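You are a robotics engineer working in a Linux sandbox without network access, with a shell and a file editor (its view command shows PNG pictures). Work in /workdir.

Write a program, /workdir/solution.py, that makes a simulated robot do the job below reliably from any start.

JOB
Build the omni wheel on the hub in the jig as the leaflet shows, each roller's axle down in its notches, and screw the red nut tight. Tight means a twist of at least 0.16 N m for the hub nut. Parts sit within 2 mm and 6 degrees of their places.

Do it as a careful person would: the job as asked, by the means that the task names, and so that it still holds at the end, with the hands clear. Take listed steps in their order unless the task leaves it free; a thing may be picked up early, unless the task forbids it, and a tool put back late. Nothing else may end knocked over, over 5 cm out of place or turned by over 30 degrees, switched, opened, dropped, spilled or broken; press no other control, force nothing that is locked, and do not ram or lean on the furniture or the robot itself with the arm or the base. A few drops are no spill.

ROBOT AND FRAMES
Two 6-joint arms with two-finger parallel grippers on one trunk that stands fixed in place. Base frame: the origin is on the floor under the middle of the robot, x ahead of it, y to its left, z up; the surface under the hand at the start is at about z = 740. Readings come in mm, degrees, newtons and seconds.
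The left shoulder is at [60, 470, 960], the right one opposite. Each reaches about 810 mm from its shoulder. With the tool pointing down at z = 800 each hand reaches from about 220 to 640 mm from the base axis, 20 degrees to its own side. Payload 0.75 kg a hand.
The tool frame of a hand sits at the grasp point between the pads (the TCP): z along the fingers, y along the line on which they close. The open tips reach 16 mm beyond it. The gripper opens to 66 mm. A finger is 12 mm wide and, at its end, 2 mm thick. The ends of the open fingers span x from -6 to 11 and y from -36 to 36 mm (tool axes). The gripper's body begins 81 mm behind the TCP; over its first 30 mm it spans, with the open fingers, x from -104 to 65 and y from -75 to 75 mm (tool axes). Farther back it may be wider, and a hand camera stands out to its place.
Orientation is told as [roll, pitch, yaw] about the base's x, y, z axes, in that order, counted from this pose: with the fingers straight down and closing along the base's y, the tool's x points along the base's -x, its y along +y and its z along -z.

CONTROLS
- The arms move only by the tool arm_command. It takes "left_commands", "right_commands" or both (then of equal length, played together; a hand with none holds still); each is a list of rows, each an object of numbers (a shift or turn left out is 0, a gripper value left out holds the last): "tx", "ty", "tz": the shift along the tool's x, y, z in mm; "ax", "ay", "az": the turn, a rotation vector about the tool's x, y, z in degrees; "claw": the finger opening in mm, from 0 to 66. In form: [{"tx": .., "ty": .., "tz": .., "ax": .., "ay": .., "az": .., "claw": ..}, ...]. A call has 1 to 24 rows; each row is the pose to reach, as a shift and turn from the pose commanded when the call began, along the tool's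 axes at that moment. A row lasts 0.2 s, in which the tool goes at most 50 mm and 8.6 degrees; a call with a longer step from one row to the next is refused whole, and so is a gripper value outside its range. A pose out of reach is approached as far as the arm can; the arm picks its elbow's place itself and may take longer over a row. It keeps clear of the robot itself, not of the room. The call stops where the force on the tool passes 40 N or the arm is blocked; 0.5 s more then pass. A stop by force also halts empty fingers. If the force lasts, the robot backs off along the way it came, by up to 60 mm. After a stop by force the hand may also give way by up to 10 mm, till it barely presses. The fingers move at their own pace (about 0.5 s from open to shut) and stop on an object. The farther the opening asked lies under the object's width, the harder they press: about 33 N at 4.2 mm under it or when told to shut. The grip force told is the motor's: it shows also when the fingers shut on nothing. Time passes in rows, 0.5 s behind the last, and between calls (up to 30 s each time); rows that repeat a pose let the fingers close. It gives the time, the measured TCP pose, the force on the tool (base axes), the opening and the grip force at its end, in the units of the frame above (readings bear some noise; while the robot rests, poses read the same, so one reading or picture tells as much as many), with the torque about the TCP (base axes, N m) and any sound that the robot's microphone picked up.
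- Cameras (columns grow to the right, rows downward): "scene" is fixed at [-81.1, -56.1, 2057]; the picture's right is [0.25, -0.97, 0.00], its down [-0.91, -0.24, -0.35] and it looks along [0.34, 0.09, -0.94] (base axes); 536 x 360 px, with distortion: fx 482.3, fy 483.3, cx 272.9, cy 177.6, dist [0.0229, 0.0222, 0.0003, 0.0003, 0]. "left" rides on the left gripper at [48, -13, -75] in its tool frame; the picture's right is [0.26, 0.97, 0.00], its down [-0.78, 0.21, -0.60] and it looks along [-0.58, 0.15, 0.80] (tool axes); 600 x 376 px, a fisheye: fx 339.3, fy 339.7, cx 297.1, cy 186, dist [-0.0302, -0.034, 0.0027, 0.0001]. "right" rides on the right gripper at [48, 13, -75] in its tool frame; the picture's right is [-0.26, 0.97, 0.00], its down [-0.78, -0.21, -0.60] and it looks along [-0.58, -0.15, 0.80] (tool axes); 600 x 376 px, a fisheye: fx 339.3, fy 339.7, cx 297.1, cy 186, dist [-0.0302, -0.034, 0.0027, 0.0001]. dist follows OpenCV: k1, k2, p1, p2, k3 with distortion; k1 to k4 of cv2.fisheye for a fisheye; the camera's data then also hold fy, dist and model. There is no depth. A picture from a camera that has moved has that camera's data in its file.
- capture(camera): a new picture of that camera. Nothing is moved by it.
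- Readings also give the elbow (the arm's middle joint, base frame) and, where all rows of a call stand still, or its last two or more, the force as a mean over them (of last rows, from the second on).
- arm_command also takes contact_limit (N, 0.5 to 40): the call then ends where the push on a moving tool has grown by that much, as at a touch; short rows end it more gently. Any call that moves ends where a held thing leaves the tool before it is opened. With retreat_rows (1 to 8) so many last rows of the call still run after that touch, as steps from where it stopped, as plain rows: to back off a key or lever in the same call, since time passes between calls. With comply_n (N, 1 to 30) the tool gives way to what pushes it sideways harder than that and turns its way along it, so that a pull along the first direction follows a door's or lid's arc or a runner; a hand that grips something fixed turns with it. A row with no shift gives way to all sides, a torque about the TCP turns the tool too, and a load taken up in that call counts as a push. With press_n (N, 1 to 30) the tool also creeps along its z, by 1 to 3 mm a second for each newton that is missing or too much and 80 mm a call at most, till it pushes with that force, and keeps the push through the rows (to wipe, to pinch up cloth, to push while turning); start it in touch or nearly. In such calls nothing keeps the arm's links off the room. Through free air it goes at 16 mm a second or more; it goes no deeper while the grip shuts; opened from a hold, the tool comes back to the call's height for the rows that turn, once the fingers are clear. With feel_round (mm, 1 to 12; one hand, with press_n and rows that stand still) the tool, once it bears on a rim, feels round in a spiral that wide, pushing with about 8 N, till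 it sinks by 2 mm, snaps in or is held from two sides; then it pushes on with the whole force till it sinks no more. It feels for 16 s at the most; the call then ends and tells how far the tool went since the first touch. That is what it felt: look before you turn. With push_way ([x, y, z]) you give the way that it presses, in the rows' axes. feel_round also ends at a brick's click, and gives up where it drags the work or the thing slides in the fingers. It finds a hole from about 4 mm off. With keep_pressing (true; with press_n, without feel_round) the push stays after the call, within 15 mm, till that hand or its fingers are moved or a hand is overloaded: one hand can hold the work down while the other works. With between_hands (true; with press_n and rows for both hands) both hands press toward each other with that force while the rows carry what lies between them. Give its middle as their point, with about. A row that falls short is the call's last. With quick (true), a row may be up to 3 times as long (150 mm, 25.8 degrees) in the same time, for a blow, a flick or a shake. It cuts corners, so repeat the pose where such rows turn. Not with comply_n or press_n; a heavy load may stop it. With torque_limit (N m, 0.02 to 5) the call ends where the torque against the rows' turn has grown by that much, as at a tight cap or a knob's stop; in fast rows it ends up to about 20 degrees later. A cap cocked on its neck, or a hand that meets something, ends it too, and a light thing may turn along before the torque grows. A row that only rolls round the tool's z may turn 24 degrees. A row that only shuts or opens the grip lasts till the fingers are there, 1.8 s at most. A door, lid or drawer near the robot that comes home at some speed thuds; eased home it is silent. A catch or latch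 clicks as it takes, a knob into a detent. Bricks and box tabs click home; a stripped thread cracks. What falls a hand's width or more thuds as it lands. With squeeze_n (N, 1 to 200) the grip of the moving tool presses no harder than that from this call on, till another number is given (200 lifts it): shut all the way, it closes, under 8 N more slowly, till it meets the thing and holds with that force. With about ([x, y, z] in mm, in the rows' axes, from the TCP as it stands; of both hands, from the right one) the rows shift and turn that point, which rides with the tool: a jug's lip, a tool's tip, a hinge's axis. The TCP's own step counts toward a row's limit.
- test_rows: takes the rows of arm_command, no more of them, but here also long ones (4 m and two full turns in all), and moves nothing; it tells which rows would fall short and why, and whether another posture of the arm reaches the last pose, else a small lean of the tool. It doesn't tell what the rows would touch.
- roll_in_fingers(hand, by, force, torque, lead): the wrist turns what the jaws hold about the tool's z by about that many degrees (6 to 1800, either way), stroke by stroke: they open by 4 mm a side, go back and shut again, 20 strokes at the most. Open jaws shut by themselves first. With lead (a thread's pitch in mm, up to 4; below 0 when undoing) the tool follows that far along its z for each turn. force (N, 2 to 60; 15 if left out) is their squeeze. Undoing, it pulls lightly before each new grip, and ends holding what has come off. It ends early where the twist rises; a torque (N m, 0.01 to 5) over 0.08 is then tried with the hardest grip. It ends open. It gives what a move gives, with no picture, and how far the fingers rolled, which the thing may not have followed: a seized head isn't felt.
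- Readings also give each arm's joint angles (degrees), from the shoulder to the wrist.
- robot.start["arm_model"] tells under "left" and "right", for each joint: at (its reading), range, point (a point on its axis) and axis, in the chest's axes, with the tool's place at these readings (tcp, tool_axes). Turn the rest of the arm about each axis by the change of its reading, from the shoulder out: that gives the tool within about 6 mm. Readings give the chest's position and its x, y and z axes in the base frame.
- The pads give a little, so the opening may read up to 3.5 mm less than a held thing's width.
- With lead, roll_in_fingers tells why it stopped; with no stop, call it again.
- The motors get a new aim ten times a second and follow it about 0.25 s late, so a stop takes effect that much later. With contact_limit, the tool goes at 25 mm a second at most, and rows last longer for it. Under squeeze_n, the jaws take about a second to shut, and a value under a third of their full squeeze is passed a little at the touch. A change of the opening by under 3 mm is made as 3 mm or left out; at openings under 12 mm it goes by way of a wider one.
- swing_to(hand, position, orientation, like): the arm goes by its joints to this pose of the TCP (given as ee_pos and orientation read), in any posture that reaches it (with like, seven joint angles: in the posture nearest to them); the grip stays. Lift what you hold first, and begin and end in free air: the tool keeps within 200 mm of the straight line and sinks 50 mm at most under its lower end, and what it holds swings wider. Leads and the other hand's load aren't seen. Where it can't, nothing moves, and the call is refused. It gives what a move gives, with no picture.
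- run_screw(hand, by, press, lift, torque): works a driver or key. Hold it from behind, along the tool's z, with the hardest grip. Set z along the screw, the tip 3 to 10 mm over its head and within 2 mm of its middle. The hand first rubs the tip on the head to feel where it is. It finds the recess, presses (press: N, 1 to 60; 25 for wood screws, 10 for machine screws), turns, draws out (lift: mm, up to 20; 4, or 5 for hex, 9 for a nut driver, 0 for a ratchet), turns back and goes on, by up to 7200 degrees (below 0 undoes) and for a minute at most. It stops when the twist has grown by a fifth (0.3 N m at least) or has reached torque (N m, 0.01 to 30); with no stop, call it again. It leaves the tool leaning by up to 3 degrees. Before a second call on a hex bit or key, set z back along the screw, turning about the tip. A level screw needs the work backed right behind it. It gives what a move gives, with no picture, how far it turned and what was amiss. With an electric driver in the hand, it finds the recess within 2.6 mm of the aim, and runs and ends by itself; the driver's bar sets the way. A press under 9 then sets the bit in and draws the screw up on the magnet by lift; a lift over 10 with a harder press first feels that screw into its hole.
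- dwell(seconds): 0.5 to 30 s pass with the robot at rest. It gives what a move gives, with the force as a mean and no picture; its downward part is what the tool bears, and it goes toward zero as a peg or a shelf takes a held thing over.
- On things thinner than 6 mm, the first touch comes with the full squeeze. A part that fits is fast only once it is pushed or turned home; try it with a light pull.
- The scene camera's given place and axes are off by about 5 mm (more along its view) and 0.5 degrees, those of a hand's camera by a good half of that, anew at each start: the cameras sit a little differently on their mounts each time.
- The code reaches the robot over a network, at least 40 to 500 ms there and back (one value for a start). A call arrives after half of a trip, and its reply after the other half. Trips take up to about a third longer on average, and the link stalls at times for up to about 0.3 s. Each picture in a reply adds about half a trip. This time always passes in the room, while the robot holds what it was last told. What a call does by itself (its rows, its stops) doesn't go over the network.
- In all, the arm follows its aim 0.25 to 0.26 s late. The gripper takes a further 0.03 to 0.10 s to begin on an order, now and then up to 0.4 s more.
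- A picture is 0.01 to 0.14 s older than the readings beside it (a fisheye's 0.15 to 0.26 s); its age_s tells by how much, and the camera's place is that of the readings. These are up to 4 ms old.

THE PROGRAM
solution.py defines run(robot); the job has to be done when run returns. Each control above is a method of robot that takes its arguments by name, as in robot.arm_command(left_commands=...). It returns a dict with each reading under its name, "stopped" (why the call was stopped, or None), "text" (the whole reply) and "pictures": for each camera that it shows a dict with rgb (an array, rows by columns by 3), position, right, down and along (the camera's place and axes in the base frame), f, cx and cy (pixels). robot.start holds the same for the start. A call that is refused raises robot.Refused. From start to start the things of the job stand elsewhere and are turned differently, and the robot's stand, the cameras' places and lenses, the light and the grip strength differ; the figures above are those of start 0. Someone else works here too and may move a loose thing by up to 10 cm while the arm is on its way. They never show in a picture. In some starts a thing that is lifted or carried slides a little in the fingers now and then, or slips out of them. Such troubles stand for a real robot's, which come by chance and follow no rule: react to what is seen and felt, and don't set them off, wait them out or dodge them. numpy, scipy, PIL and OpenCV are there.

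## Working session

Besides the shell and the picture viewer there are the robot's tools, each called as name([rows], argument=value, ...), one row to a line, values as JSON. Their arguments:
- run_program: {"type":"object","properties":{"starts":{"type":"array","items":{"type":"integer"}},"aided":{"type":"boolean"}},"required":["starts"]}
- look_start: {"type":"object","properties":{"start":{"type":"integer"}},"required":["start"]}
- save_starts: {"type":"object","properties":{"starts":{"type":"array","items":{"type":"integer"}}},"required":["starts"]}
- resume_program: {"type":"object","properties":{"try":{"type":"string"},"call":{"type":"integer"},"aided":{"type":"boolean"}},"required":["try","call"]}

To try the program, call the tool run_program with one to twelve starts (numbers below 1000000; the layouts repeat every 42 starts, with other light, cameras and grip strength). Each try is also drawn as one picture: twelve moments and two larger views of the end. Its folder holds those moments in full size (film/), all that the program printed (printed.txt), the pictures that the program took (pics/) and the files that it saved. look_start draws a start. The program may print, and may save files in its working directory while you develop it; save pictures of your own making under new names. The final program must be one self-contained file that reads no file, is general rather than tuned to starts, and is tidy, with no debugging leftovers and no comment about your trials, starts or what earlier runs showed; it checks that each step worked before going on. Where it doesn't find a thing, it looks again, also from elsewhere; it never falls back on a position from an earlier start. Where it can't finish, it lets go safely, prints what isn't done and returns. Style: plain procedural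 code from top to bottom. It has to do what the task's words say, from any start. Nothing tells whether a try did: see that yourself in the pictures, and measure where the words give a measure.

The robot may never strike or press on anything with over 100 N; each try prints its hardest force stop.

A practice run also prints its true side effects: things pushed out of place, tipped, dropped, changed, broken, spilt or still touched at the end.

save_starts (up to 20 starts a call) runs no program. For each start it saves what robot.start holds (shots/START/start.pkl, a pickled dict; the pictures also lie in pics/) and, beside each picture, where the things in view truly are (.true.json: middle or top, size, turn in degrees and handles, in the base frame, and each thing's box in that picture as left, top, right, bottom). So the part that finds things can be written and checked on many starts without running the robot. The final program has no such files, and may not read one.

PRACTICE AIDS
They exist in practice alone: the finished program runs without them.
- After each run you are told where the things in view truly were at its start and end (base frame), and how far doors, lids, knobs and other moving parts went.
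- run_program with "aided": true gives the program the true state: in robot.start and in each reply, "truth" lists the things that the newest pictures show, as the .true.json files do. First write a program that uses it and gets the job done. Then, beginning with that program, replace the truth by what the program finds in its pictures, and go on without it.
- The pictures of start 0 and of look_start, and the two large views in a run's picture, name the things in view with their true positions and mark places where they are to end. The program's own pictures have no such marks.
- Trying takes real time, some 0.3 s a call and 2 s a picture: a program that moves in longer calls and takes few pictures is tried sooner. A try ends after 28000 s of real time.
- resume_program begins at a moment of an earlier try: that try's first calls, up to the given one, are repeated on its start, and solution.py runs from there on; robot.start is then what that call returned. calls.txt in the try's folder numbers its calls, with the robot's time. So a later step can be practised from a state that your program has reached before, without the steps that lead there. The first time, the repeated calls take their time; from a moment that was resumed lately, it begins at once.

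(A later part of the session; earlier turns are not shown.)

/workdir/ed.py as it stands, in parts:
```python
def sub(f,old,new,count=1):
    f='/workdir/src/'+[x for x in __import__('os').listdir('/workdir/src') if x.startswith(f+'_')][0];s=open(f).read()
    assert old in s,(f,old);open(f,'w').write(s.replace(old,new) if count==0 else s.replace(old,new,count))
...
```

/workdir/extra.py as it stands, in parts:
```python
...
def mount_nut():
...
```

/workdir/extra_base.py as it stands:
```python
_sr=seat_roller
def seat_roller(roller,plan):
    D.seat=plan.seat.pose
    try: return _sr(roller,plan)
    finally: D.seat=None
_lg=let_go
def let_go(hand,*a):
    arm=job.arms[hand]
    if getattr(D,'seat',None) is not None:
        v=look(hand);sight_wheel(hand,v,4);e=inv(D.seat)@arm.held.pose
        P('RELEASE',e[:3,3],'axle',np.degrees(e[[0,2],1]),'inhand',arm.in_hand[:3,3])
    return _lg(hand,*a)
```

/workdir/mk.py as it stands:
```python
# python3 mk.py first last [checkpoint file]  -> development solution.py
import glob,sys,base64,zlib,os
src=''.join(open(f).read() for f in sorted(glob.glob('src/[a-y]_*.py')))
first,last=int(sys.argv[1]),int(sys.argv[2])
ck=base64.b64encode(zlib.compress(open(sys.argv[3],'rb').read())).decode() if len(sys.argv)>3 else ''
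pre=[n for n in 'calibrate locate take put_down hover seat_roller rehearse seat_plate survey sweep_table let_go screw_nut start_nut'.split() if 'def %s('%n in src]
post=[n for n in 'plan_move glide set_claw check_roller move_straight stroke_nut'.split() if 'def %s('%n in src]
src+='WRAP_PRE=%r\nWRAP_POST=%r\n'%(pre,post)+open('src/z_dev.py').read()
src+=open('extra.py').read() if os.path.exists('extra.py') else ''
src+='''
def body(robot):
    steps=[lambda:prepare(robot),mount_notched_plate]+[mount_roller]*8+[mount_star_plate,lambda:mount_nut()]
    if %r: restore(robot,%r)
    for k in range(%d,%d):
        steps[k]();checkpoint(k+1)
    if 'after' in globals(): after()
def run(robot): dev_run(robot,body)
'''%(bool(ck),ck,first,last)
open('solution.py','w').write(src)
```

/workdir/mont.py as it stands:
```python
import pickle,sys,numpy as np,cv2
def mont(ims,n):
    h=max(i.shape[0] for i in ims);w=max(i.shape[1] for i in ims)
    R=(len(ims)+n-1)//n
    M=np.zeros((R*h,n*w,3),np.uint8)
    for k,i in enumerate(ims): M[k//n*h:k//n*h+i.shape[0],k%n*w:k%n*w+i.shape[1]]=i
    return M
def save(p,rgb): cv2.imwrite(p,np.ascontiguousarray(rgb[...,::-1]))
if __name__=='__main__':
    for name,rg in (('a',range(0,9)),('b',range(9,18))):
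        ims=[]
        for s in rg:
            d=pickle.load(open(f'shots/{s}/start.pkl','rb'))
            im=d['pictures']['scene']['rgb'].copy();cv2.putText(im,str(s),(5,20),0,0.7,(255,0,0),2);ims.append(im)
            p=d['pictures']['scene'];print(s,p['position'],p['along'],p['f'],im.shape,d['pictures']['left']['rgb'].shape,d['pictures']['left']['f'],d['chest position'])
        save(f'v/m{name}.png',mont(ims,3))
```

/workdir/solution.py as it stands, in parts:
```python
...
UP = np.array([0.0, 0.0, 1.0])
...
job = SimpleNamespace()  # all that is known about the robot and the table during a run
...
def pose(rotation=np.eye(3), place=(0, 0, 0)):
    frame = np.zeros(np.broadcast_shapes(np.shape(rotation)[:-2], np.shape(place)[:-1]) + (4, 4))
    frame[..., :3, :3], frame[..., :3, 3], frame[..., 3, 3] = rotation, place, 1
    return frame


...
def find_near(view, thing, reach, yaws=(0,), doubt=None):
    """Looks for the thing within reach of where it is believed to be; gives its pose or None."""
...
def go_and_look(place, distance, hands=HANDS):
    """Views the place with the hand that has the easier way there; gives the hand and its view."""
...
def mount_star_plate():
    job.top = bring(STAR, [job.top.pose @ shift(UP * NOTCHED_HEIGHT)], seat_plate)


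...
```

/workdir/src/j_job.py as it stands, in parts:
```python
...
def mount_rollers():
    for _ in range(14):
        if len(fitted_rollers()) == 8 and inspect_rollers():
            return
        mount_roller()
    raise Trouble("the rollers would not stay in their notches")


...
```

```bash
cd /workdir && cat src/g_look.py src/h_handle.py
```

```text
# ------------------------------------------------------------------ looking with the hands' cameras

def make_thing(model, frame):
    return SimpleNamespace(model=model, pose=frame, measured=False, fitted=False, moves=0, give=0.0)


def loose(model=None):
    return [thing for thing in job.things if not thing.fitted and model in (None, thing.model)]


def forget(thing):
    job.things = [other for other in job.things if other is not thing]


def in_the_way(thing):
    """The solids of the things that may hide part of this one."""
    near = [other for other in job.things if other is not thing and other.measured
            and norm(other.pose[:3, 3] - thing.pose[:3, 3]) < 130]
    return [body for other in near for body in solids_at(other.pose, other.model.solids)]


def look(hand):
    arm = job.arms[hand]
    picture = job.robot.capture(camera=hand)["pictures"][hand]
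    arm.reading = camera_pose(picture) @ inv(arm.told_mount)
    tool = tool_now(hand)
    if arm.held:
        arm.held.pose = tool @ arm.in_hand
    return make_view(picture, tool @ arm.mount, solids_at(tool, finger_solids(arm.opening + 3 * bool(arm.held))))


def recalibrate(hand, view, change):
    """Moves the arm's true pose, with its view and its load, by a change in the base frame."""
    arm = job.arms[hand]
    tool = change @ tool_now(hand)
    arm.turn, arm.offset = change[:3, :3] @ arm.turn, tool[:3, 3] - arm.reading[:3, 3]
    view.camera, view.blockers = change @ view.camera, solids_at(change, view.blockers)
    if arm.held:
        arm.held.pose = tool @ arm.in_hand


def find_fingers(hand, view):
    """Learns how the camera really sits on the hand from where it sees the fingers."""
    arm, tool = job.arms[hand], tool_now(hand)
    view.blockers = []
    seen = search(view, finger_edges(arm.opening), [tool], grid(*[spread(7, 1)] * 3), [], (5, 5, 5, 0.2, 0.2, 0.2))
    if seen.share > 0.5:
        arm.mount = inv(seen.pose) @ view.camera
    view.camera, view.blockers = tool @ arm.mount, solids_at(tool, finger_solids(arm.opening))


def find_near(view, thing, reach, yaws=(0,), doubt=None):
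    """Looks for the thing within reach of where it is believed to be; gives its pose or None."""
    model = thing.model
    shifts = grid(spread(reach, 2), spread(reach, 2), spread(min(reach, 16), 8))
    seen = search(view, model, [turned(thing.pose, UP * yaw) for yaw in yaws], shifts, in_the_way(thing),
                  doubt or model.doubt, tries=4 if reach > 6 else 1, blur=2.0 if reach > 6 else 1.2)
    return seen.pose if seen.share > model.least_share and seen.count > 18 else None


def sight_wheel(hand, view, reach):
    """Corrects the arm's true pose by the newest plate of the wheel, or by the bare hub."""
    seen = find_near(view, job.top, reach)
    if seen is not None:
        recalibrate(hand, view, job.top.pose @ inv(seen))
        job.arms[hand].at_wheel = job.arms[hand].turn, job.arms[hand].offset
    return seen is not None


def measure(hand, view, thing, reach):
    """Measures a loose thing, and takes the arm's height from the surface that it lies on."""
    model = thing.model
    seen = find_near(view, thing, reach, (0,) if thing.measured else model.yaws)
    thing.measured = seen is not None
    if thing.measured:
        rise = UP * (thing.pose[2, 3] - seen[2, 3])
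        recalibrate(hand, view, shift(rise))
        thing.pose = shift(rise) @ seen
    return thing.measured


def measure_in_hand(hand, view):
    """Measures how the hand holds its load; tells whether the load was seen."""
    arm = job.arms[hand]
    for reach in (2, 8):
        seen = find_near(view, arm.held, reach, doubt=arm.held.model.doubt_in_hand)
        if seen is not None:
            arm.held.pose, arm.in_hand = seen, inv(tool_now(hand)) @ seen
            return True
    return False


def go_and_look(place, distance, hands=HANDS):
    """Views the place with the hand that has the easier way there; gives the hand and its view."""
    for extra in (0, 40, 80, 130):
        options = [(*viewpoint(hand, place, distance + extra), hand) for hand in hands]
        cost, tool, hand = min(options, key=lambda option: option[0] + job.arms[option[2]].parked)
        if cost < 12:
            use(hand)
            travel(hand, tool, 50)
            return hand, look(hand)
    return None, None


def scene_view():
    for hand in HANDS:
        park(hand)
    picture = job.robot.capture(camera="scene")["pictures"]["scene"]
    return make_view(picture, camera_pose(picture))


def note_spots(spots, eye):
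    """Adds the spotted parts that are neither known already nor part of the wheel."""
    wheel = solids_at(job.hub.pose, [prism(circle(64, 16), FLANGE_TOP, STUD_TOP)]) if job.top is not job.hub else []
    for model, place in spots:
        known = any(norm(thing.pose[:2, 3] - place[:2]) < 24 for thing in loose(model))
        doubts = sum(norm(other - place) < 24 for other in job.rejected)
        if not known and doubts < 2 and not hidden(place[None], eye, wheel, 0)[0]:
            job.things.append(make_thing(model, shift(place)))


def survey():
    """Maps the table anew with the scene camera; parts that are still in place keep their measured poses."""
    view = scene_view()
    job.area = map_table(view)
    spots = spot_parts(view, job.area)
    for thing in loose():
        if not any(model is thing.model and norm(thing.pose[:2, 3] - place[:2]) < 20 for model, place in spots):
            forget(thing)
    note_spots(spots, view.camera[:3, 3])


def sweep_table(model):
    """Looks over the table with the hands' cameras until one spots a part of this kind."""
    for step in ((60, 0), (100, 200), (100, -200), (-120, 200), (-120, -200), (-120, 0)):
        hand, view = go_and_look(np.r_[job.hub.pose[:2, 3] + step, TABLE], 170)
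        if hand:
            note_spots([spot for spot in spot_parts(view, job.area) if spot[0] is model], view.camera[:3, 3])
        if loose(model):
            return


def find_hub():
    """Finds the hub with the scene camera, and learns each arm's true pose from seeing it up close."""
    for _ in range(2):
        view = scene_view()
        job.area = map_table(view)
        for frame in spot_hubs(view, job.area):
            job.hub = job.top = make_thing(HUB, frame)
            job.hub.measured = job.hub.fitted = True
            job.things = [job.hub]
            nearer = sorted(HANDS, key=lambda hand: norm(frame[:3, 3] - SHOULDERS[hand]))
            if all(calibrate(hand) for hand in nearer):
                return
    raise Trouble("the hub was not found")


def calibrate(hand):
    hub = job.hub
    hand, view = go_and_look(hub.pose[:3, 3] + 45 * UP, 90, [hand])
    if not hand:
        return False
    find_fingers(hand, view)
    seen = find_near(view, hub, 44, np.add.outer((0, 90), spread(8, 4)).ravel())
    if seen is None:
        return False
    if abs(turn_between(hub.pose, seen)[2]) > 45:
        hub.pose = hub.pose @ spin("z", 90)
    recalibrate(hand, view, hub.pose @ inv(seen))
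    hand, view = go_and_look(hub.pose[:3, 3] + 45 * UP, 60, [hand])
    return bool(hand) and sight_wheel(hand, view, 16)


def examine(thing, distance):
    """Measures a part that the scene camera spotted, and its neighbours; a part that is not there is forgotten."""
    hand, view = go_and_look(thing.pose[:3, 3], distance)
    if not (hand and measure(hand, view, thing, 30)):
        job.rejected.append(thing.pose[:3, 3])
        forget(thing)
        return False
    for other in loose():
        if not other.measured and norm(other.pose[:2, 3] - thing.pose[:2, 3]) < 95:
            seen = find_near(view, other, 22, other.model.yaws)
            if seen is not None and abs(seen[2, 3] - other.pose[2, 3]) < 5:
                other.pose, other.measured = shift(UP * (other.pose[2, 3] - seen[2, 3])) @ seen, True
    return True


def locate(model):
    """A loose part of this kind that a hand's camera has measured."""
    for attempt in range(12):
        if attempt or not loose(model):
            survey()
        if not loose(model):
            sweep_table(model)
        if not loose(model):
            break
        thing = loose(model)[0]
        if thing.measured or examine(thing, model.viewing + 25 * (attempt % 2)):
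            return thing
    raise Trouble("no loose %s was found" % model.name)


# ------------------------------------------------------------------ taking and putting

def holding(hand):
    """Tells whether the hand still has its load; a lost one has to be found again."""
    arm = job.arms[hand]
    if arm.held and arm.opening < 17:
        forget(arm.held)
        arm.held = None
    return arm.held is not None


def backed(tool, distance):
    return tool @ shift((0, 0, -distance))


def take(thing, plan):
    """Takes the thing as planned and lifts it a little; tells whether the hand has it."""
    hand, model = plan.hand, thing.model
    arm, grasp = job.arms[hand], model.grasps[plan.grasp]
    use(hand)
    thing.pose = plan.pick @ inv(grasp)
    for distance, reach in ((55, 22), (30, 10)):
        travel(hand, backed(thing.pose @ grasp, distance), plan.opening)
        if not measure(hand, look(hand), thing, reach) or norm(turn_between(thing.pose @ grasp, plan.pick)) > 12:
            return False
    tool = thing.pose @ grasp
    glide(hand, placed(tool, TIPS), tool[:3, 2], 8, stride=6)
    if abs(glide(hand, placed(tool, TIPS), tool[:3, 2], 0.3, stride=3, steer=0.3)) > 3:
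        move_straight(hand, -30 * tool[:3, 2])
        thing.measured = False
        return False
    set_claw(hand, 0, squeeze_n=12)
    if abs(arm.opening - model.widths[plan.grasp] + 1) > 6:
        set_claw(hand, plan.opening)
        move_straight(hand, -30 * tool[:3, 2])
        thing.measured = False
        return False
    arm.held, arm.in_hand = thing, inv(tool_now(hand)) @ thing.pose
    arm.in_hand[1, 3] = 0
    move_straight(hand, 25 * UP)
    if holding(hand):
        measure_in_hand(hand, look(hand))
    return holding(hand)


def let_go(hand):
    """Opens the fingers as widely as there is room for, and lifts them off the thing."""
    arm, tool = job.arms[hand], tool_now(hand)
    thing, openings = arm.held, arm.opening + 1 + SPARES
    thing.pose = tool @ arm.in_hand
    rooms = [clearance(tool[None], gripper_points(opening), solids_around(thing, thing.pose), 2)[0] for opening in openings]
    set_claw(hand, openings[np.argmax(rooms + 0.15 * SPARES)])
    arm.held = None
    move_straight(hand, 32 * UP)


def tool_for(hand, frame):
    """The cost and the tool's pose for putting the hand's load at frame."""
    arm = job.arms[hand]
    costs, tools = place_options(hand, arm.held, frame, inv(arm.in_hand)[None])
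    return costs[0], tools[0]


def put_down(hand, choice=None):
    """Lays the hand's load on the table; at the chosen pose, if the hand can."""
    arm, thing = job.arms[hand], job.arms[hand].held
    frame, (cost, tool) = choice, tool_for(hand, choice) if choice is not None else (np.inf, None)
    if not np.isfinite(cost):
        frame, (cost, tool) = min(((spot, tool_for(hand, spot)) for spot in free_spots(thing)),
                                  key=lambda option: option[1][0], default=(None, (np.inf, None)))
    if not np.isfinite(cost):
        raise Trouble("there is no free place for the %s" % thing.model.name)
    travel(hand, shift(UP * 18) @ tool)
    if holding(hand):
        glide(hand, frame[:3, 3], -UP, -14, stride=4, push=4)
    if holding(hand):
        let_go(hand)
        thing.pose = shift(np.r_[thing.pose[:2, 3], frame[2, 3]])
        thing.measured, thing.moves = False, thing.moves + 1


def watch_load(hand, reach=4):
    """Takes a look at the wheel and at the load; tells whether both were seen."""
    if not holding(hand):
        return False
    view = look(hand)
    return all([sight_wheel(hand, view, reach), measure_in_hand(hand, view)])


def hover(hand, frame, height):
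    """Brings the load to this height over frame, and straightens it there; tells whether it is there."""
    arm = job.arms[hand]
    axis = arm.held.model.axis
    arm.turn, arm.offset = arm.at_wheel
    for attempt in range(5):
        travel(hand, shift(UP * (height + 12 * (attempt == 0))) @ frame @ inv(arm.in_hand))
        seen = watch_load(hand, 20 if attempt == 0 else 8)
        if not arm.held:
            return False
        askew = np.degrees(norm(np.cross(arm.held.pose[:3, axis], frame[:3, axis])))
        if seen and attempt and norm((arm.held.pose - frame)[:2, 3]) < 3.5 and askew < 1.5 + 0.5 * attempt:
            return True
    return False


def line_up(hand, seat, height, play):
    """Lowers the load to this height over its seat, and steers it to within the play along the seat's x and y."""
    glide(hand, seat[:3, 3], -UP, height, stride=4, steer=0.7, watch=watch_load)
    for _ in range(6):
        error = placed(inv(seat), lead_point(hand))
        if not job.arms[hand].held or (abs(error[:2]) < play).all():
            break
        nudge(hand, seat[:3, :3] @ (-0.7 * error[0], -0.7 * error[1], 0.5 * max(0, height - error[2])))
        watch_load(hand)
    return holding(hand)


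def seat_roller(roller, plan):
    """Lowers the roller into its pocket; tells whether its axle is then down in the notches."""
    hand, seat = plan.hand, plan.seat.pose
    cost, tool = tool_for(hand, seat)
    for _ in range(3):
        if not (np.isfinite(cost) and hover(hand, tool @ job.arms[hand].in_hand, 28) and line_up(hand, seat, 16.5, (1.6, 0.9))):
            return False
        short = glide(hand, seat[:3, 3], -UP, 2, stride=3, steer=0.4, push=4, watch=watch_load)
        if not holding(hand):
            return False
        if short < 5.5 and abs(placed(inv(seat), lead_point(hand))[0]) < 2.5:
            let_go(hand)
            return check_roller(hand, look(hand), roller, seat)
        move_straight(hand, (30 - short) * UP)
        if not holding(hand):
            return False
    return False


def roller_in_seat(view, roller, seat):
    """Tells whether the view shows a roller down in this seat."""
    roller.pose = seat
    shifts = grid(spread(4, 1), [0], spread(6, 2)) @ seat[:3, :3].T
    seen = search(view, ROLLER, [seat], shifts, in_the_way(roller), (2, 0.02, 3, 0.1, 0.01, 0.5), tries=2, blur=1.2)
    error = placed(inv(seat), seen.pose[:3, 3])
    return seen.share > 0.45 and seen.count > 12 and abs(error[0]) < 3 and abs(error[2]) < 2.8


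def seek_on_wheel(hand, view, thing):
    """Notes where on the wheel a part has fallen; one that is not there has to be found on the table."""
    thing.fitted = False
    thing.pose = find_near(view, thing, 44, thing.model.yaws) if sight_wheel(hand, view, 16) else None
    if thing.pose is None:
        forget(thing)


def check_roller(hand, view, roller, seat):
    """Looks, if need be from several places, whether the roller is in its seat; if not, notes where it is."""
    for distance in (45, 70, None):
        roller.fitted = sight_wheel(hand, view, 12) and roller_in_seat(view, roller, seat)
        if roller.fitted:
            return True
        if distance:
            hand, view = go_and_look(seat[:3, 3], distance)
    roller.pose = shift(UP * 6) @ seat
    seek_on_wheel(hand, view, roller)
    return False


def rehearse(plan):
    """Sights the wheel with the empty hand in the posture in which the plate will hide it."""
    use(plan.hand)
    arm = job.arms[plan.hand]
    arm.turn, arm.offset = arm.at_wheel
    rise = job.hub.pose[2, 3] + SHANK_TOP - plan.seat.pose[2, 3]
    for height, reach in ((45, 20), (12, 8)):
        travel(plan.hand, shift(UP * (rise + height)) @ plan.place, 56)
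        if not sight_wheel(plan.hand, look(plan.hand), reach):
            return False
    return True


def seat_plate(plate, plan):
    """Lowers the plate over the stud onto the square shank; tells whether it then lies flat on its seat."""
    hand, seat = plan.hand, plan.seat.pose
    arm = job.arms[hand]
    frame = plan.place @ inv(plate.model.grasps[plan.grasp])
    shank_top = job.hub.pose[2, 3] + SHANK_TOP - seat[2, 3]
    arm.turn, arm.offset = arm.at_wheel
    for attempt in range(4):
        travel(hand, shift(UP * (shank_top + 24)) @ frame @ inv(arm.in_hand))
        if not holding(hand) or not measure_in_hand(hand, look(hand)):
            return False
        if norm(turn_between(plate.pose, frame)) < 1 + 0.3 * attempt and norm((plate.pose - frame)[:2, 3]) < 3:
            break
    glide(hand, seat[:3, 3], -UP, shank_top + 0.5)
    short = glide(hand, seat[:3, 3], -UP, 0.5, steer=0, push=12)
    if not holding(hand):
        return False
    if short > shank_top - 6:
        move_straight(hand, (shank_top + 24 - short) * UP)
        return False
    let_go(hand)
    plate.pose, plate.fitted, job.top = frame, True, plate
    for _ in range(3):
        if plate_is_down(hand, plate):
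            return True
        press_plate(hand, plan)
    raise Trouble("the %s sticks on the hub" % plate.model.name)


def plate_is_down(hand, plate):
    """Measures how far the hub stands out of the plate."""
    for distance in (60, 85):
        hand, view = go_and_look(job.hub.pose[:3, 3] + 45 * UP, distance, [hand])
        if sight_wheel(hand, view, 16):
            seen = search(view, HUB_TOP, [job.hub.pose], grid([0], [0], spread(10, 1)), solids_at(plate.pose, plate.model.solids),
                          (0.02, 0.02, 5, 0.01, 0.01, 0.5), tries=1, blur=1.2)
            if seen.share > 0.45 and abs((seen.pose - job.hub.pose)[2, 3]) < 1.4:
                return True
    return False


def press_plate(hand, plan):
    """Presses the plate down with the open finger tips, beside its boss."""
    travel(hand, shift(UP * 30) @ plan.place, 48)
    glide(hand, placed(plan.place, TIPS), -UP, -12, push=12)
    move_straight(hand, 32 * UP)


def bring(model, frames, seat_it):
    """Brings a part of this kind to one of the frames and seats it; gives the part."""
    for _ in range(12):
        thing = locate(model)
        plan = plan_move(thing, [make_seat(thing, frame) for frame in frames])
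        if not np.isfinite(plan.cost):
            forget(thing)
            job.things.append(thing)
            thing.give += 3
        elif (not plan.seat or model not in (NOTCHED, STAR) or rehearse(plan)) and take(thing, plan):
            if plan.seat and seat_it(thing, plan):
                return thing
            if holding(plan.hand):
                put_down(plan.hand, None if plan.seat else plan.spot)
    raise Trouble("the %s would not go into place" % model.name)
```

```bash
cd /workdir && cat src/i_nut.py src/j_job.py; cat dv.py ed.py
```

```text
# ------------------------------------------------------------------ the nut

PITCH = 1.5
TWIST = 0.28  # N m at which the nut counts as tight, with a good margin


def turn_nut(hand, stroke):
    """Turns the held nut along the stroke and lets go; tells whether the twist stopped it."""
    set_claw(hand, 0, squeeze_n=200)
    drops = 1 + PITCH * STROKE_STEP * np.arange(len(stroke)) / 360
    follow(hand, (shift(-drops[:, None] * UP) @ stroke)[1:], torque_limit=TWIST)
    stopped = "torque" in job.arms[hand].stopped
    set_claw(hand, 50)
    job.arms[hand].held = None
    move_straight(hand, 20 * UP)
    return stopped


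def sight_nut(hand, nut, seat):
    """Measures how high the nut stands on the stud; tells whether it is there."""
    view = look(hand)
    if not sight_wheel(hand, view, 12):
        return False
    seen = search(view, NUT, [nut.pose], grid([0], [0], spread(6, 1)), [], (0.3, 0.3, 5, 1, 1, 0.01), tries=1, blur=1.2)
    if seen.share > 0.5 and norm((seen.pose - seat)[:2, 3]) < 1.5:
        nut.pose = shift(UP * (seen.pose - seat)[2, 3]) @ seat
        return True
    return False


def start_nut(nut, plan):
    """Sets the nut on the stud and gives it a first turn; tells whether it got that far."""
    hand, seat = plan.hand, plan.seat.pose
    arm = job.arms[hand]
    stud_top = job.hub.pose[2, 3] + STUD_TOP - seat[2, 3]
    arm.turn, arm.offset = arm.at_wheel
    for _ in range(4):
        costs, (stroke,) = stroke_options(hand, shift(UP * (stud_top - 3.5)) @ seat, inv(arm.in_hand)[None])
        if not (holding(hand) and np.isfinite(costs[0])):
            return False
        if hover(hand, stroke[0] @ arm.in_hand, 16) and line_up(hand, seat, stud_top + 2, (0.8, 0.8)):
            short = glide(hand, seat[:3, 3], -UP, stud_top - 8, stride=1.5, steer=0.4, push=2, watch=watch_load)
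            if holding(hand) and norm((arm.held.pose - seat)[:2, 3]) < 1.5 and short < stud_top - 1.5:
                nut.pose = shift(UP * short) @ seat
                turn_nut(hand, stroke)
                return True
            move_straight(hand, 18 * UP)
    return False


def screw_nut(nut, seat):
    """Screws the nut down until the twist stops two strokes in a row; tells whether it stayed on the stud."""
    stops = 0
    for _ in range(60):
        options = {hand: stroke_options(hand, nut.pose, NUT.grasps) for hand in HANDS}
        hand = min(HANDS, key=lambda hand: options[hand][0].min() + job.arms[hand].parked)
        arm, (costs, strokes) = job.arms[hand], options[hand]
        stroke = inv(nut.pose) @ strokes[costs.argmin()]
        use(hand)
        arm.turn, arm.offset = arm.at_wheel
        for height in (18, 35, None):
            if not height:
                return False
            travel(hand, shift(UP * height) @ nut.pose @ stroke[0], 50)
            if sight_nut(hand, nut, seat):
                break
        down = (nut.pose - seat)[2, 3] < 1
        if stops >= 2 and down:
            return True
        if stops >= 5:
            break
        stroke = nut.pose @ stroke
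        if abs(glide(hand, placed(stroke[0], TIPS), -UP, 0.5, stride=4)) < 3:
            stops = (stops + 1) * turn_nut(hand, stroke)
        else:
            move_straight(hand, 20 * UP)
    raise Trouble("the nut would not screw down")


# ------------------------------------------------------------------ the job

def prepare(robot):
    job.robot, job.things, job.fixtures, job.rejected = robot, [], [], []
    job.arms = {hand: SimpleNamespace(turn=np.eye(3), offset=np.zeros(3), sway=0, parked=True, held=None) for hand in HANDS}
    note_readings(robot.start)
    for hand, arm in job.arms.items():
        arm.told_mount = arm.mount = inv(arm.reading) @ camera_pose(robot.start["pictures"][hand])
    for hand in HANDS:
        swing(hand, park_pose(hand))
    find_hub()
    survey()


def pockets(plate):
    return plate.pose @ spin("z", np.arange(0, 360, 45)) @ shift(SEAT)


def fetch_from_behind_hub(roller):
    """Moves the roller to a better place if the wheel is going to put it out of reach."""
    wheel = make_thing(NOTCHED, job.hub.pose @ shift(UP * FLANGE_TOP))
    wheel.measured = wheel.fitted = True
    for _ in range(3):
        if not (roller.measured or examine(roller, ROLLER.viewing)):
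            return
        picks = {hand: grasp_options(hand, roller, roller.pose) for hand in HANDS}
        job.things.append(wheel)
        later = min(grasp_options(hand, roller, roller.pose)[0].min() for hand in HANDS)
        hindered = later > 4 + min(costs.min() for costs, _, _ in picks.values())
        plan = hindered and plan_relay(roller, picks, [make_seat(roller, frame) for frame in pockets(wheel)])
        forget(wheel)
        if not (plan and np.isfinite(plan.cost)):
            return
        if take(roller, plan):
            put_down(plan.hand, plan.spot)
            return


def mount_notched_plate():
    for roller in loose(ROLLER):
        place = roller.pose[:3, 3]
        if norm(place - job.hub.pose[:3, 3]) < 160 and min(norm((place - SHOULDERS[hand])[:2]) for hand in HANDS) > 650:
            fetch_from_behind_hub(roller)
    bring(NOTCHED, [job.hub.pose @ shift(UP * FLANGE_TOP)], seat_plate)


def fitted_rollers():
    return [thing for thing in job.things if thing.fitted and thing.model is ROLLER]


def mount_roller():
    empty = [seat for seat in pockets(job.top) if all(norm(seat - roller.pose) > 10 for roller in fitted_rollers())]
    bring(ROLLER, empty, seat_roller)


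def inspect_rollers():
    """Looks the wheel over; tells whether all eight rollers are down in their notches."""
    hand, view = go_and_look(job.top.pose[:3, 3], 85)
    seen = sight_wheel(hand, view, 16)
    for roller in [roller for roller in fitted_rollers() if not (seen and roller_in_seat(view, roller, roller.pose))]:
        check_roller(*go_and_look(roller.pose[:3, 3], 50), roller, roller.pose)
    return len(fitted_rollers()) == 8


def mount_rollers():
    for _ in range(14):
        if len(fitted_rollers()) == 8 and inspect_rollers():
            return
        mount_roller()
    raise Trouble("the rollers would not stay in their notches")


def mount_star_plate():
    bring(STAR, [job.top.pose @ shift(UP * NOTCHED_HEIGHT)], seat_plate)


def mount_nut():
    seat = job.top.pose @ shift(UP * STAR_HEIGHT)
    for _ in range(3):
        nut = bring(NUT, [seat], start_nut)
        if screw_nut(nut, seat):
            return
        nut.pose = shift(UP * -8) @ seat
        seek_on_wheel(*go_and_look(seat[:3, 3], 70), nut)
    raise Trouble("the nut would not stay on the stud")


def clear_hands():
    """Lays down what the hands still hold and parks them."""
    for hand in HANDS:
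        if holding(hand):
            put_down(hand)
        park(hand)


def run(robot):
    steps = [("the notched plate", mount_notched_plate), ("the rollers", mount_rollers),
             ("the star plate", mount_star_plate), ("the nut", mount_nut)]
    try:
        prepare(robot)
        while steps:
            steps[0][1]()
            steps.pop(0)
        print("The wheel is built and its nut is tight.")
    except (Trouble, robot.Refused) as trouble:
        print("Stopped: %s. Not done: %s." % (trouble, ", ".join(name for name, _ in steps)))
    try:
        clear_hands()
    except (Trouble, robot.Refused) as trouble:
        print("The hands could not be cleared: %s." % trouble)
# development helpers
import pickle,glob,cv2,numpy as np,sys,time
from mont import mont,save
np.set_printoptions(suppress=True,linewidth=200,precision=2)
exec(''.join(open(f).read() for f in sorted(glob.glob('/workdir/src/[a-y]_*.py'))))
def draw(view,model,frame,blockers=(),f=2,im=None,col=(255,0,0),g=.6):
    if im is None: im=cv2.resize(((view.rgb/255.)**g*255).astype(np.uint8),None,fx=f,fy=f,interpolation=cv2.INTER_CUBIC)
    for u in visible_edges(view,model,frame,list(blockers))[1]: cv2.circle(im,tuple(np.round(((u+.5)*f-.5)*8).astype(int)),7,col,-1,cv2.LINE_AA,3)
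    return im
def crop(im,view,P,f,r):
    u=(project(view,np.array(P,float))*f).astype(int);im=np.pad(im,((999,999),(999,999),(0,0)));return im[u[1]-r+999:u[1]+r+999,u[0]-r+999:u[0]+r+999]
def drawsolids(im,view,solids,f,col=(0,255,0)):
    for _,c in solids:
        P=np.vstack([np.linspace(a,b,6) for a in c[:12] for b in c[:12]]);cv2.polylines(im,[cv2.convexHull((project(view,P)*f).astype(np.int32))],True,col,1)
MODELS={m.name:m for m in (HUB,NOTCHED,STAR,NUT,ROLLER)}
CAPS={}
def load(run):
    run=glob.glob('/workdir/runs/'+run)[0]
    L=pickle.load(open(run+'/log.pkl','rb'));CAPS[run]=L[2];return (run,*L)
def getview(run,F,fits):
    n,c=F['pic']
    pics=sorted((p for p in glob.glob(run+'/pics/*.png') if '/000_' not in p),key=lambda p:int(p.split('/')[-1].split('_')[0]))
    caps=sorted(CAPS[run]);p=pics[len(pics)-len(caps)+caps.index(n)]
    lens=dict(F['lens'],rgb=cv2.imread(p)[...,::-1].copy());return make_view(lens,F['camera'],F['vb'])
def show(specs,f=4,r=200,n=3,g=.6,model=None):
    ims=[]
    for run,k in specs:
        run,fits,_,_=load(run);Fs=[F for F in fits if F['pic'][0]==k and F['model'] in MODELS]
        v=getview(run,Fs[0],fits);im=None
        for F in Fs:
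            v.camera=F['camera'];v.blockers=F['vb'];im=draw(v,MODELS[F['model']],F['pose'],F['blockers'],f,im,g=g,col=(255,0,0) if F['model']=='roller' else (0,255,0))
        im=crop(im,v,F['pose'][:3,3],f,r).copy() if r else im
        cv2.putText(im,run[-10:]+' #%d'%k,(5,15),0,.5,(255,255,0),1);ims.append(im)
    save('v/a.png',mont(ims,n))
def replay(run):
    """yields (n,hand,aim,reading,kw,reply)"""
    run,f,moves,t=load(run);aims={};out=[]
    for n,k,kw,r in moves:
        h=kw.get('hand') or ('left' if 'left_commands' in kw else 'right')
        rd=pose(Rotation.from_euler('xyz',r[h+'_orientation'],degrees=True).as_matrix()@FINGERS_DOWN,r[h+'_ee_pos'])
        if k=='swing_to': aims[h]=pose(Rotation.from_euler('xyz',kw['orientation'],degrees=True).as_matrix()@FINGERS_DOWN,kw['position'])
        elif k=='arm_command' and h in aims:
            w=kw[h+'_commands'][-1];aims[h]=aims[h]@pose(Rotation.from_rotvec([w['ax'],w['ay'],w['az']],degrees=True).as_matrix(),[w['tx'],w['ty'],w['tz']])
        if h in aims: out.append((n,h,aims[h],rd,kw,r))
    return out
def table(run,a,b):
    last=None
    for n,h,aim,rd,kw,r in replay(run):
        if a<=n<=b:
            ja,jr=joints_for(h,aim),joints_for(h,rd)
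            if last: print(n,len(kw.get(h+'_commands',[])),'dAim',(aim-last[0])[:3,3].round(1),'dRd',(rd-last[1])[:3,3].round(1),'dja',(ja-last[2])[[0,1,2,4]],'djr',(jr-last[3])[[0,1,2,4]],'off',(jr-ja)[[0,1,2,4]],'Fz',r[h+'_force'][2])
            else: print(h,jr)
            last=aim,rd,ja,jr
def sub(f,old,new,count=1):
    f='/workdir/src/'+[x for x in __import__('os').listdir('/workdir/src') if x.startswith(f+'_')][0];s=open(f).read()
    assert old in s,(f,old);open(f,'w').write(s.replace(old,new) if count==0 else s.replace(old,new,count))
def fn(f,name,new):
    import re
    f='/workdir/src/'+[x for x in __import__('os').listdir('/workdir/src') if x.startswith(f+'_')][0];s=open(f).read()
    a=s.index('def %s('%name);m=re.search(r'\n\n\n(?=\S)|\n\n\n?\Z',s[a:]);b=a+m.start()
    open(f,'w').write(s[:a]+new.strip('\n')+s[b:] if new.strip() else s[:a]+s[a+m.end():])
```

```bash
cd /workdir && cp extra_base.py extra.py && python3 - <<'E'
from ed import *
sub('g','    seen = find_near(view, job.top, reach)\n','    seen = find_near(view, job.top, reach) if view else None\n')
sub('h','''        hand, view = go_and_look(job.hub.pose[:3, 3] + 45 * UP, distance, [hand])
        if sight_wheel''','''        _, view = go_and_look(job.hub.pose[:3, 3] + 45 * UP, distance, [hand])
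        if sight_wheel''')
sub('h','return seen.share > 0.45 and seen.count > 12 and abs(error[0]) < 3 and abs(error[2]) < 2.8','return seen.share > 0.52 and seen.count > 12 and abs(error[0]) < 2 and -1.5 < error[2] < 2.8')
s=open('mk.py').read()
s=s.replace("[mount_star_plate,lambda:mount_nut()]","[lambda:(mount_rollers(),mount_star_plate()),lambda:mount_nut(),clear_hands]")
s=s.replace("sweep_table let_go screw_nut start_nut","sweep_table let_go screw_nut start_nut examine inspect_rollers plate_is_down press_plate fetch_from_behind_hub line_up seek_on_wheel")
s=s.replace("move_straight stroke_nut","move_straight turn_nut sight_nut")
open('mk.py','w').write(s)
E
python3 mk.py 0 13 && python3 -c "import ast;ast.parse(open('solution.py').read())"; ls runs | tail -5; ls runs/015_start0 | head -30
```

```text
016_start0
017_start0
018_start0
019_start0
020_start0
calls.txt
ck1.pkl
ck10.pkl
ck11.pkl
ck2.pkl
ck3.pkl
ck4.pkl
ck5.pkl
ck6.pkl
ck7.pkl
ck8.pkl
ck9.pkl
film
film.png
log.pkl
log.txt
pics
printed.txt
solution.py
```

run_program(starts=[0,1], aided=true)

```text
start 0: the program ran to its end; ended at 1246 s after 828 calls; force stops 0; side effects: none; picture: runs/021_start0/film.png
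truly, at the start (base frame, mm): notched plate middle [354.0, -203.0, 747.0], turned -7.0 degrees; star plate middle [511.0, -94.0, 748.0], turned 75.0 degrees; rubber roller middle [399.0, 320.0, 752.0], turned -122.0 degrees; rubber roller middle [576.0, 162.0, 752.0], turned 13.0 degrees; rubber roller middle [362.0, -50.0, 752.0], turned 2.0 degrees; rubber roller middle [278.0, 309.0, 752.0], turned -11.0 degrees; rubber roller middle [307.0, -5.0, 752.0], turned 162.0 degrees; rubber roller middle [418.0, 219.0, 761.0], turned 142.0 degrees; rubber roller middle [527.0, 77.0, 752.0], turned 63.0 degrees; rubber roller middle [647.0, 276.0, 752.0], turned -48.0 degrees; hub nut middle [287.0, -59.0, 747.0], turned -79.0 degrees; wheel hub middle [440.0, 30.0, 782.0], turned -90.0 degrees; parts board middle [430.0, 205.0, 746.0], turned -90.0 degrees; red lead middle [393.0, -415.0, 743.0]; red plug middle [486.0, -391.0, 746.0], turned -90.0 degrees; red plug middle [486.0, -439.0, 746.0], turned -90.0 degrees
truly, at the end (base frame, mm): notched plate middle [440.0, 30.0, 779.0], turned -179.0 degrees; star plate middle [440.0, 30.0, 795.0], turned 91.0 degrees; rubber roller middle [440.0, 80.0, 784.0], turned -89.0 degrees; rubber roller middle [490.0, 31.0, 784.0], turned 0.0 degrees; rubber roller middle [476.0, -4.0, 784.0], turned -44.0 degrees; rubber roller middle [405.0, 65.0, 784.0], turned -44.0 degrees; rubber roller middle [441.0, -19.0, 784.0], turned 91.0 degrees; rubber roller middle [390.0, 30.0, 784.0], turned 1.0 degrees; rubber roller middle [475.0, 66.0, 784.0], turned 46.0 degrees; rubber roller middle [405.0, -5.0, 784.0], turned -134.0 degrees; hub nut middle [440.0, 30.0, 812.0], turned -34.0 degrees; black lead middle [388.0,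 -520.0, 743.0]; red lead middle [393.0, -415.0, 743.0]; black plug middle [487.0, -544.0, 746.0], turned -90.0 degrees; black plug middle [487.0, -496.0, 746.0], turned -90.0 degrees; red plug middle [486.0, -439.0, 746.0], turned -90.0 degrees
ck 1 call 22 t 52
ck 2 call 72 t 144
ck 3 call 119 t 209
ck 4 call 173 t 270
ck 5 call 219 t 322
ck 6 call 264 t 376
ck 7 call 311 t 434
ck 8 call 351 t 477
ck 9 call 399 t 545
ck 10 call 509 t 670
ck 11 call 597 t 813
ck 12 call 825 t 1236
ck 13 call 828 t 1246

start 1: the program ran to its end; ended at 2036 s after 1806 calls; force stops 0; side effects: none; picture: runs/021_start1/film.png
truly, at the start (base frame, mm): notched plate middle [520.0, -298.0, 747.0], turned 67.0 degrees; star plate middle [545.0, -137.0, 748.0], turned -95.0 degrees; rubber roller middle [389.0, 49.0, 752.0], turned 115.0 degrees; rubber roller middle [661.0, 235.0, 752.0], turned 163.0 degrees; rubber roller middle [412.0, 179.0, 761.0], turned -17.0 degrees; rubber roller middle [399.0, -34.0, 752.0], turned -108.0 degrees; rubber roller middle [312.0, 94.0, 752.0], turned -74.0 degrees; rubber roller middle [460.0, 263.0, 752.0], turned 123.0 degrees; rubber roller middle [402.0, 267.0, 752.0], turned -142.0 degrees; rubber roller middle [537.0, 65.0, 752.0], turned 5.0 degrees; hub nut middle [382.0, -245.0, 747.0], turned 71.0 degrees; wheel hub middle [490.0, -20.0, 782.0], turned -90.0 degrees; parts board middle [480.0, 155.0, 746.0], turned -90.0 degrees; red lead middle [443.0, -465.0, 743.0]; red plug middle [536.0, -441.0, 746.0], turned -90.0 degrees; leaflet middle [778.0, -135.0, 873.0], turned -88.0 degrees
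truly, at the end (base frame, mm): notched plate middle [490.0, -20.0, 779.0], turned 90.0 degrees; star plate middle [545.0, -137.0, 748.0], turned -95.0 degrees; rubber roller middle [440.0, -21.0, 784.0], turned 0.0 degrees; rubber roller middle [489.0, 30.0, 784.0], turned 90.0 degrees; rubber roller middle [540.0, -21.0, 784.0], turned -180.0 degrees; rubber roller middle [364.0, -86.0, 752.0], turned -36.0 degrees; rubber roller middle [525.0, -56.0, 784.0], turned -45.0 degrees; rubber roller middle [454.0, 15.0, 784.0], turned -45.0 degrees; rubber roller middle [455.0, -56.0, 784.0], turned -135.0 degrees; rubber roller middle [526.0, 15.0, 784.0], turned 45.0 degrees; hub nut middle [382.0, -245.0, 747.0], turned 71.0 degrees; wheel hub middle [490.0, -20.0, 782.0], turned -90.0 degrees; parts board middle [480.0, 155.0, 746.0], turned -90.0 degrees; red lead middle [443.0, -465.0, 743.0]; red plug middle [536.0, -441.0, 746.0], turned -90.0 degrees; leaflet middle [778.0, -135.0, 873.0], turned -88.0 degrees
ck 1 call 18 t 46
ck 2 call 64 t 107
ck 3 call 117 t 178
ck 4 call 163 t 234
ck 5 call 219 t 297
ck 6 call 259 t 340
ck 7 call 324 t 413
ck 8 call 384 t 506
ck 9 call 447 t 572
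ck 10 call 513 t 643
k]();checkpoint(k+1)
    ~~~~~~~~^^
  File "solution.py", line 1617, in <lambda>
    steps=[lambda:prepare(robot),mount_notched_plate]+[mount_roller]*8+[lambda:(mount_rollers(),mount_star_plate()),lambda:mount_nut(),clear_hands]
                                                                                ~~~~~~~~~~~~~^^
  File "solution.py", line 1482, in mount_rollers
    mount_roller()
    ~~~~~~~~~~~~^^
  File "solution.py", line 1466, in mount_roller
    bring(ROLLER, empty, seat_roller)
    ~~~~~^^^^^^^^^^^^^^^^^^^^^^^^^^^^
  File "solution.py", line 1332, in bring
    raise Trouble("the %s would not go into place" % model.name)
<run_path>.Trouble: the roller would not go into place
```

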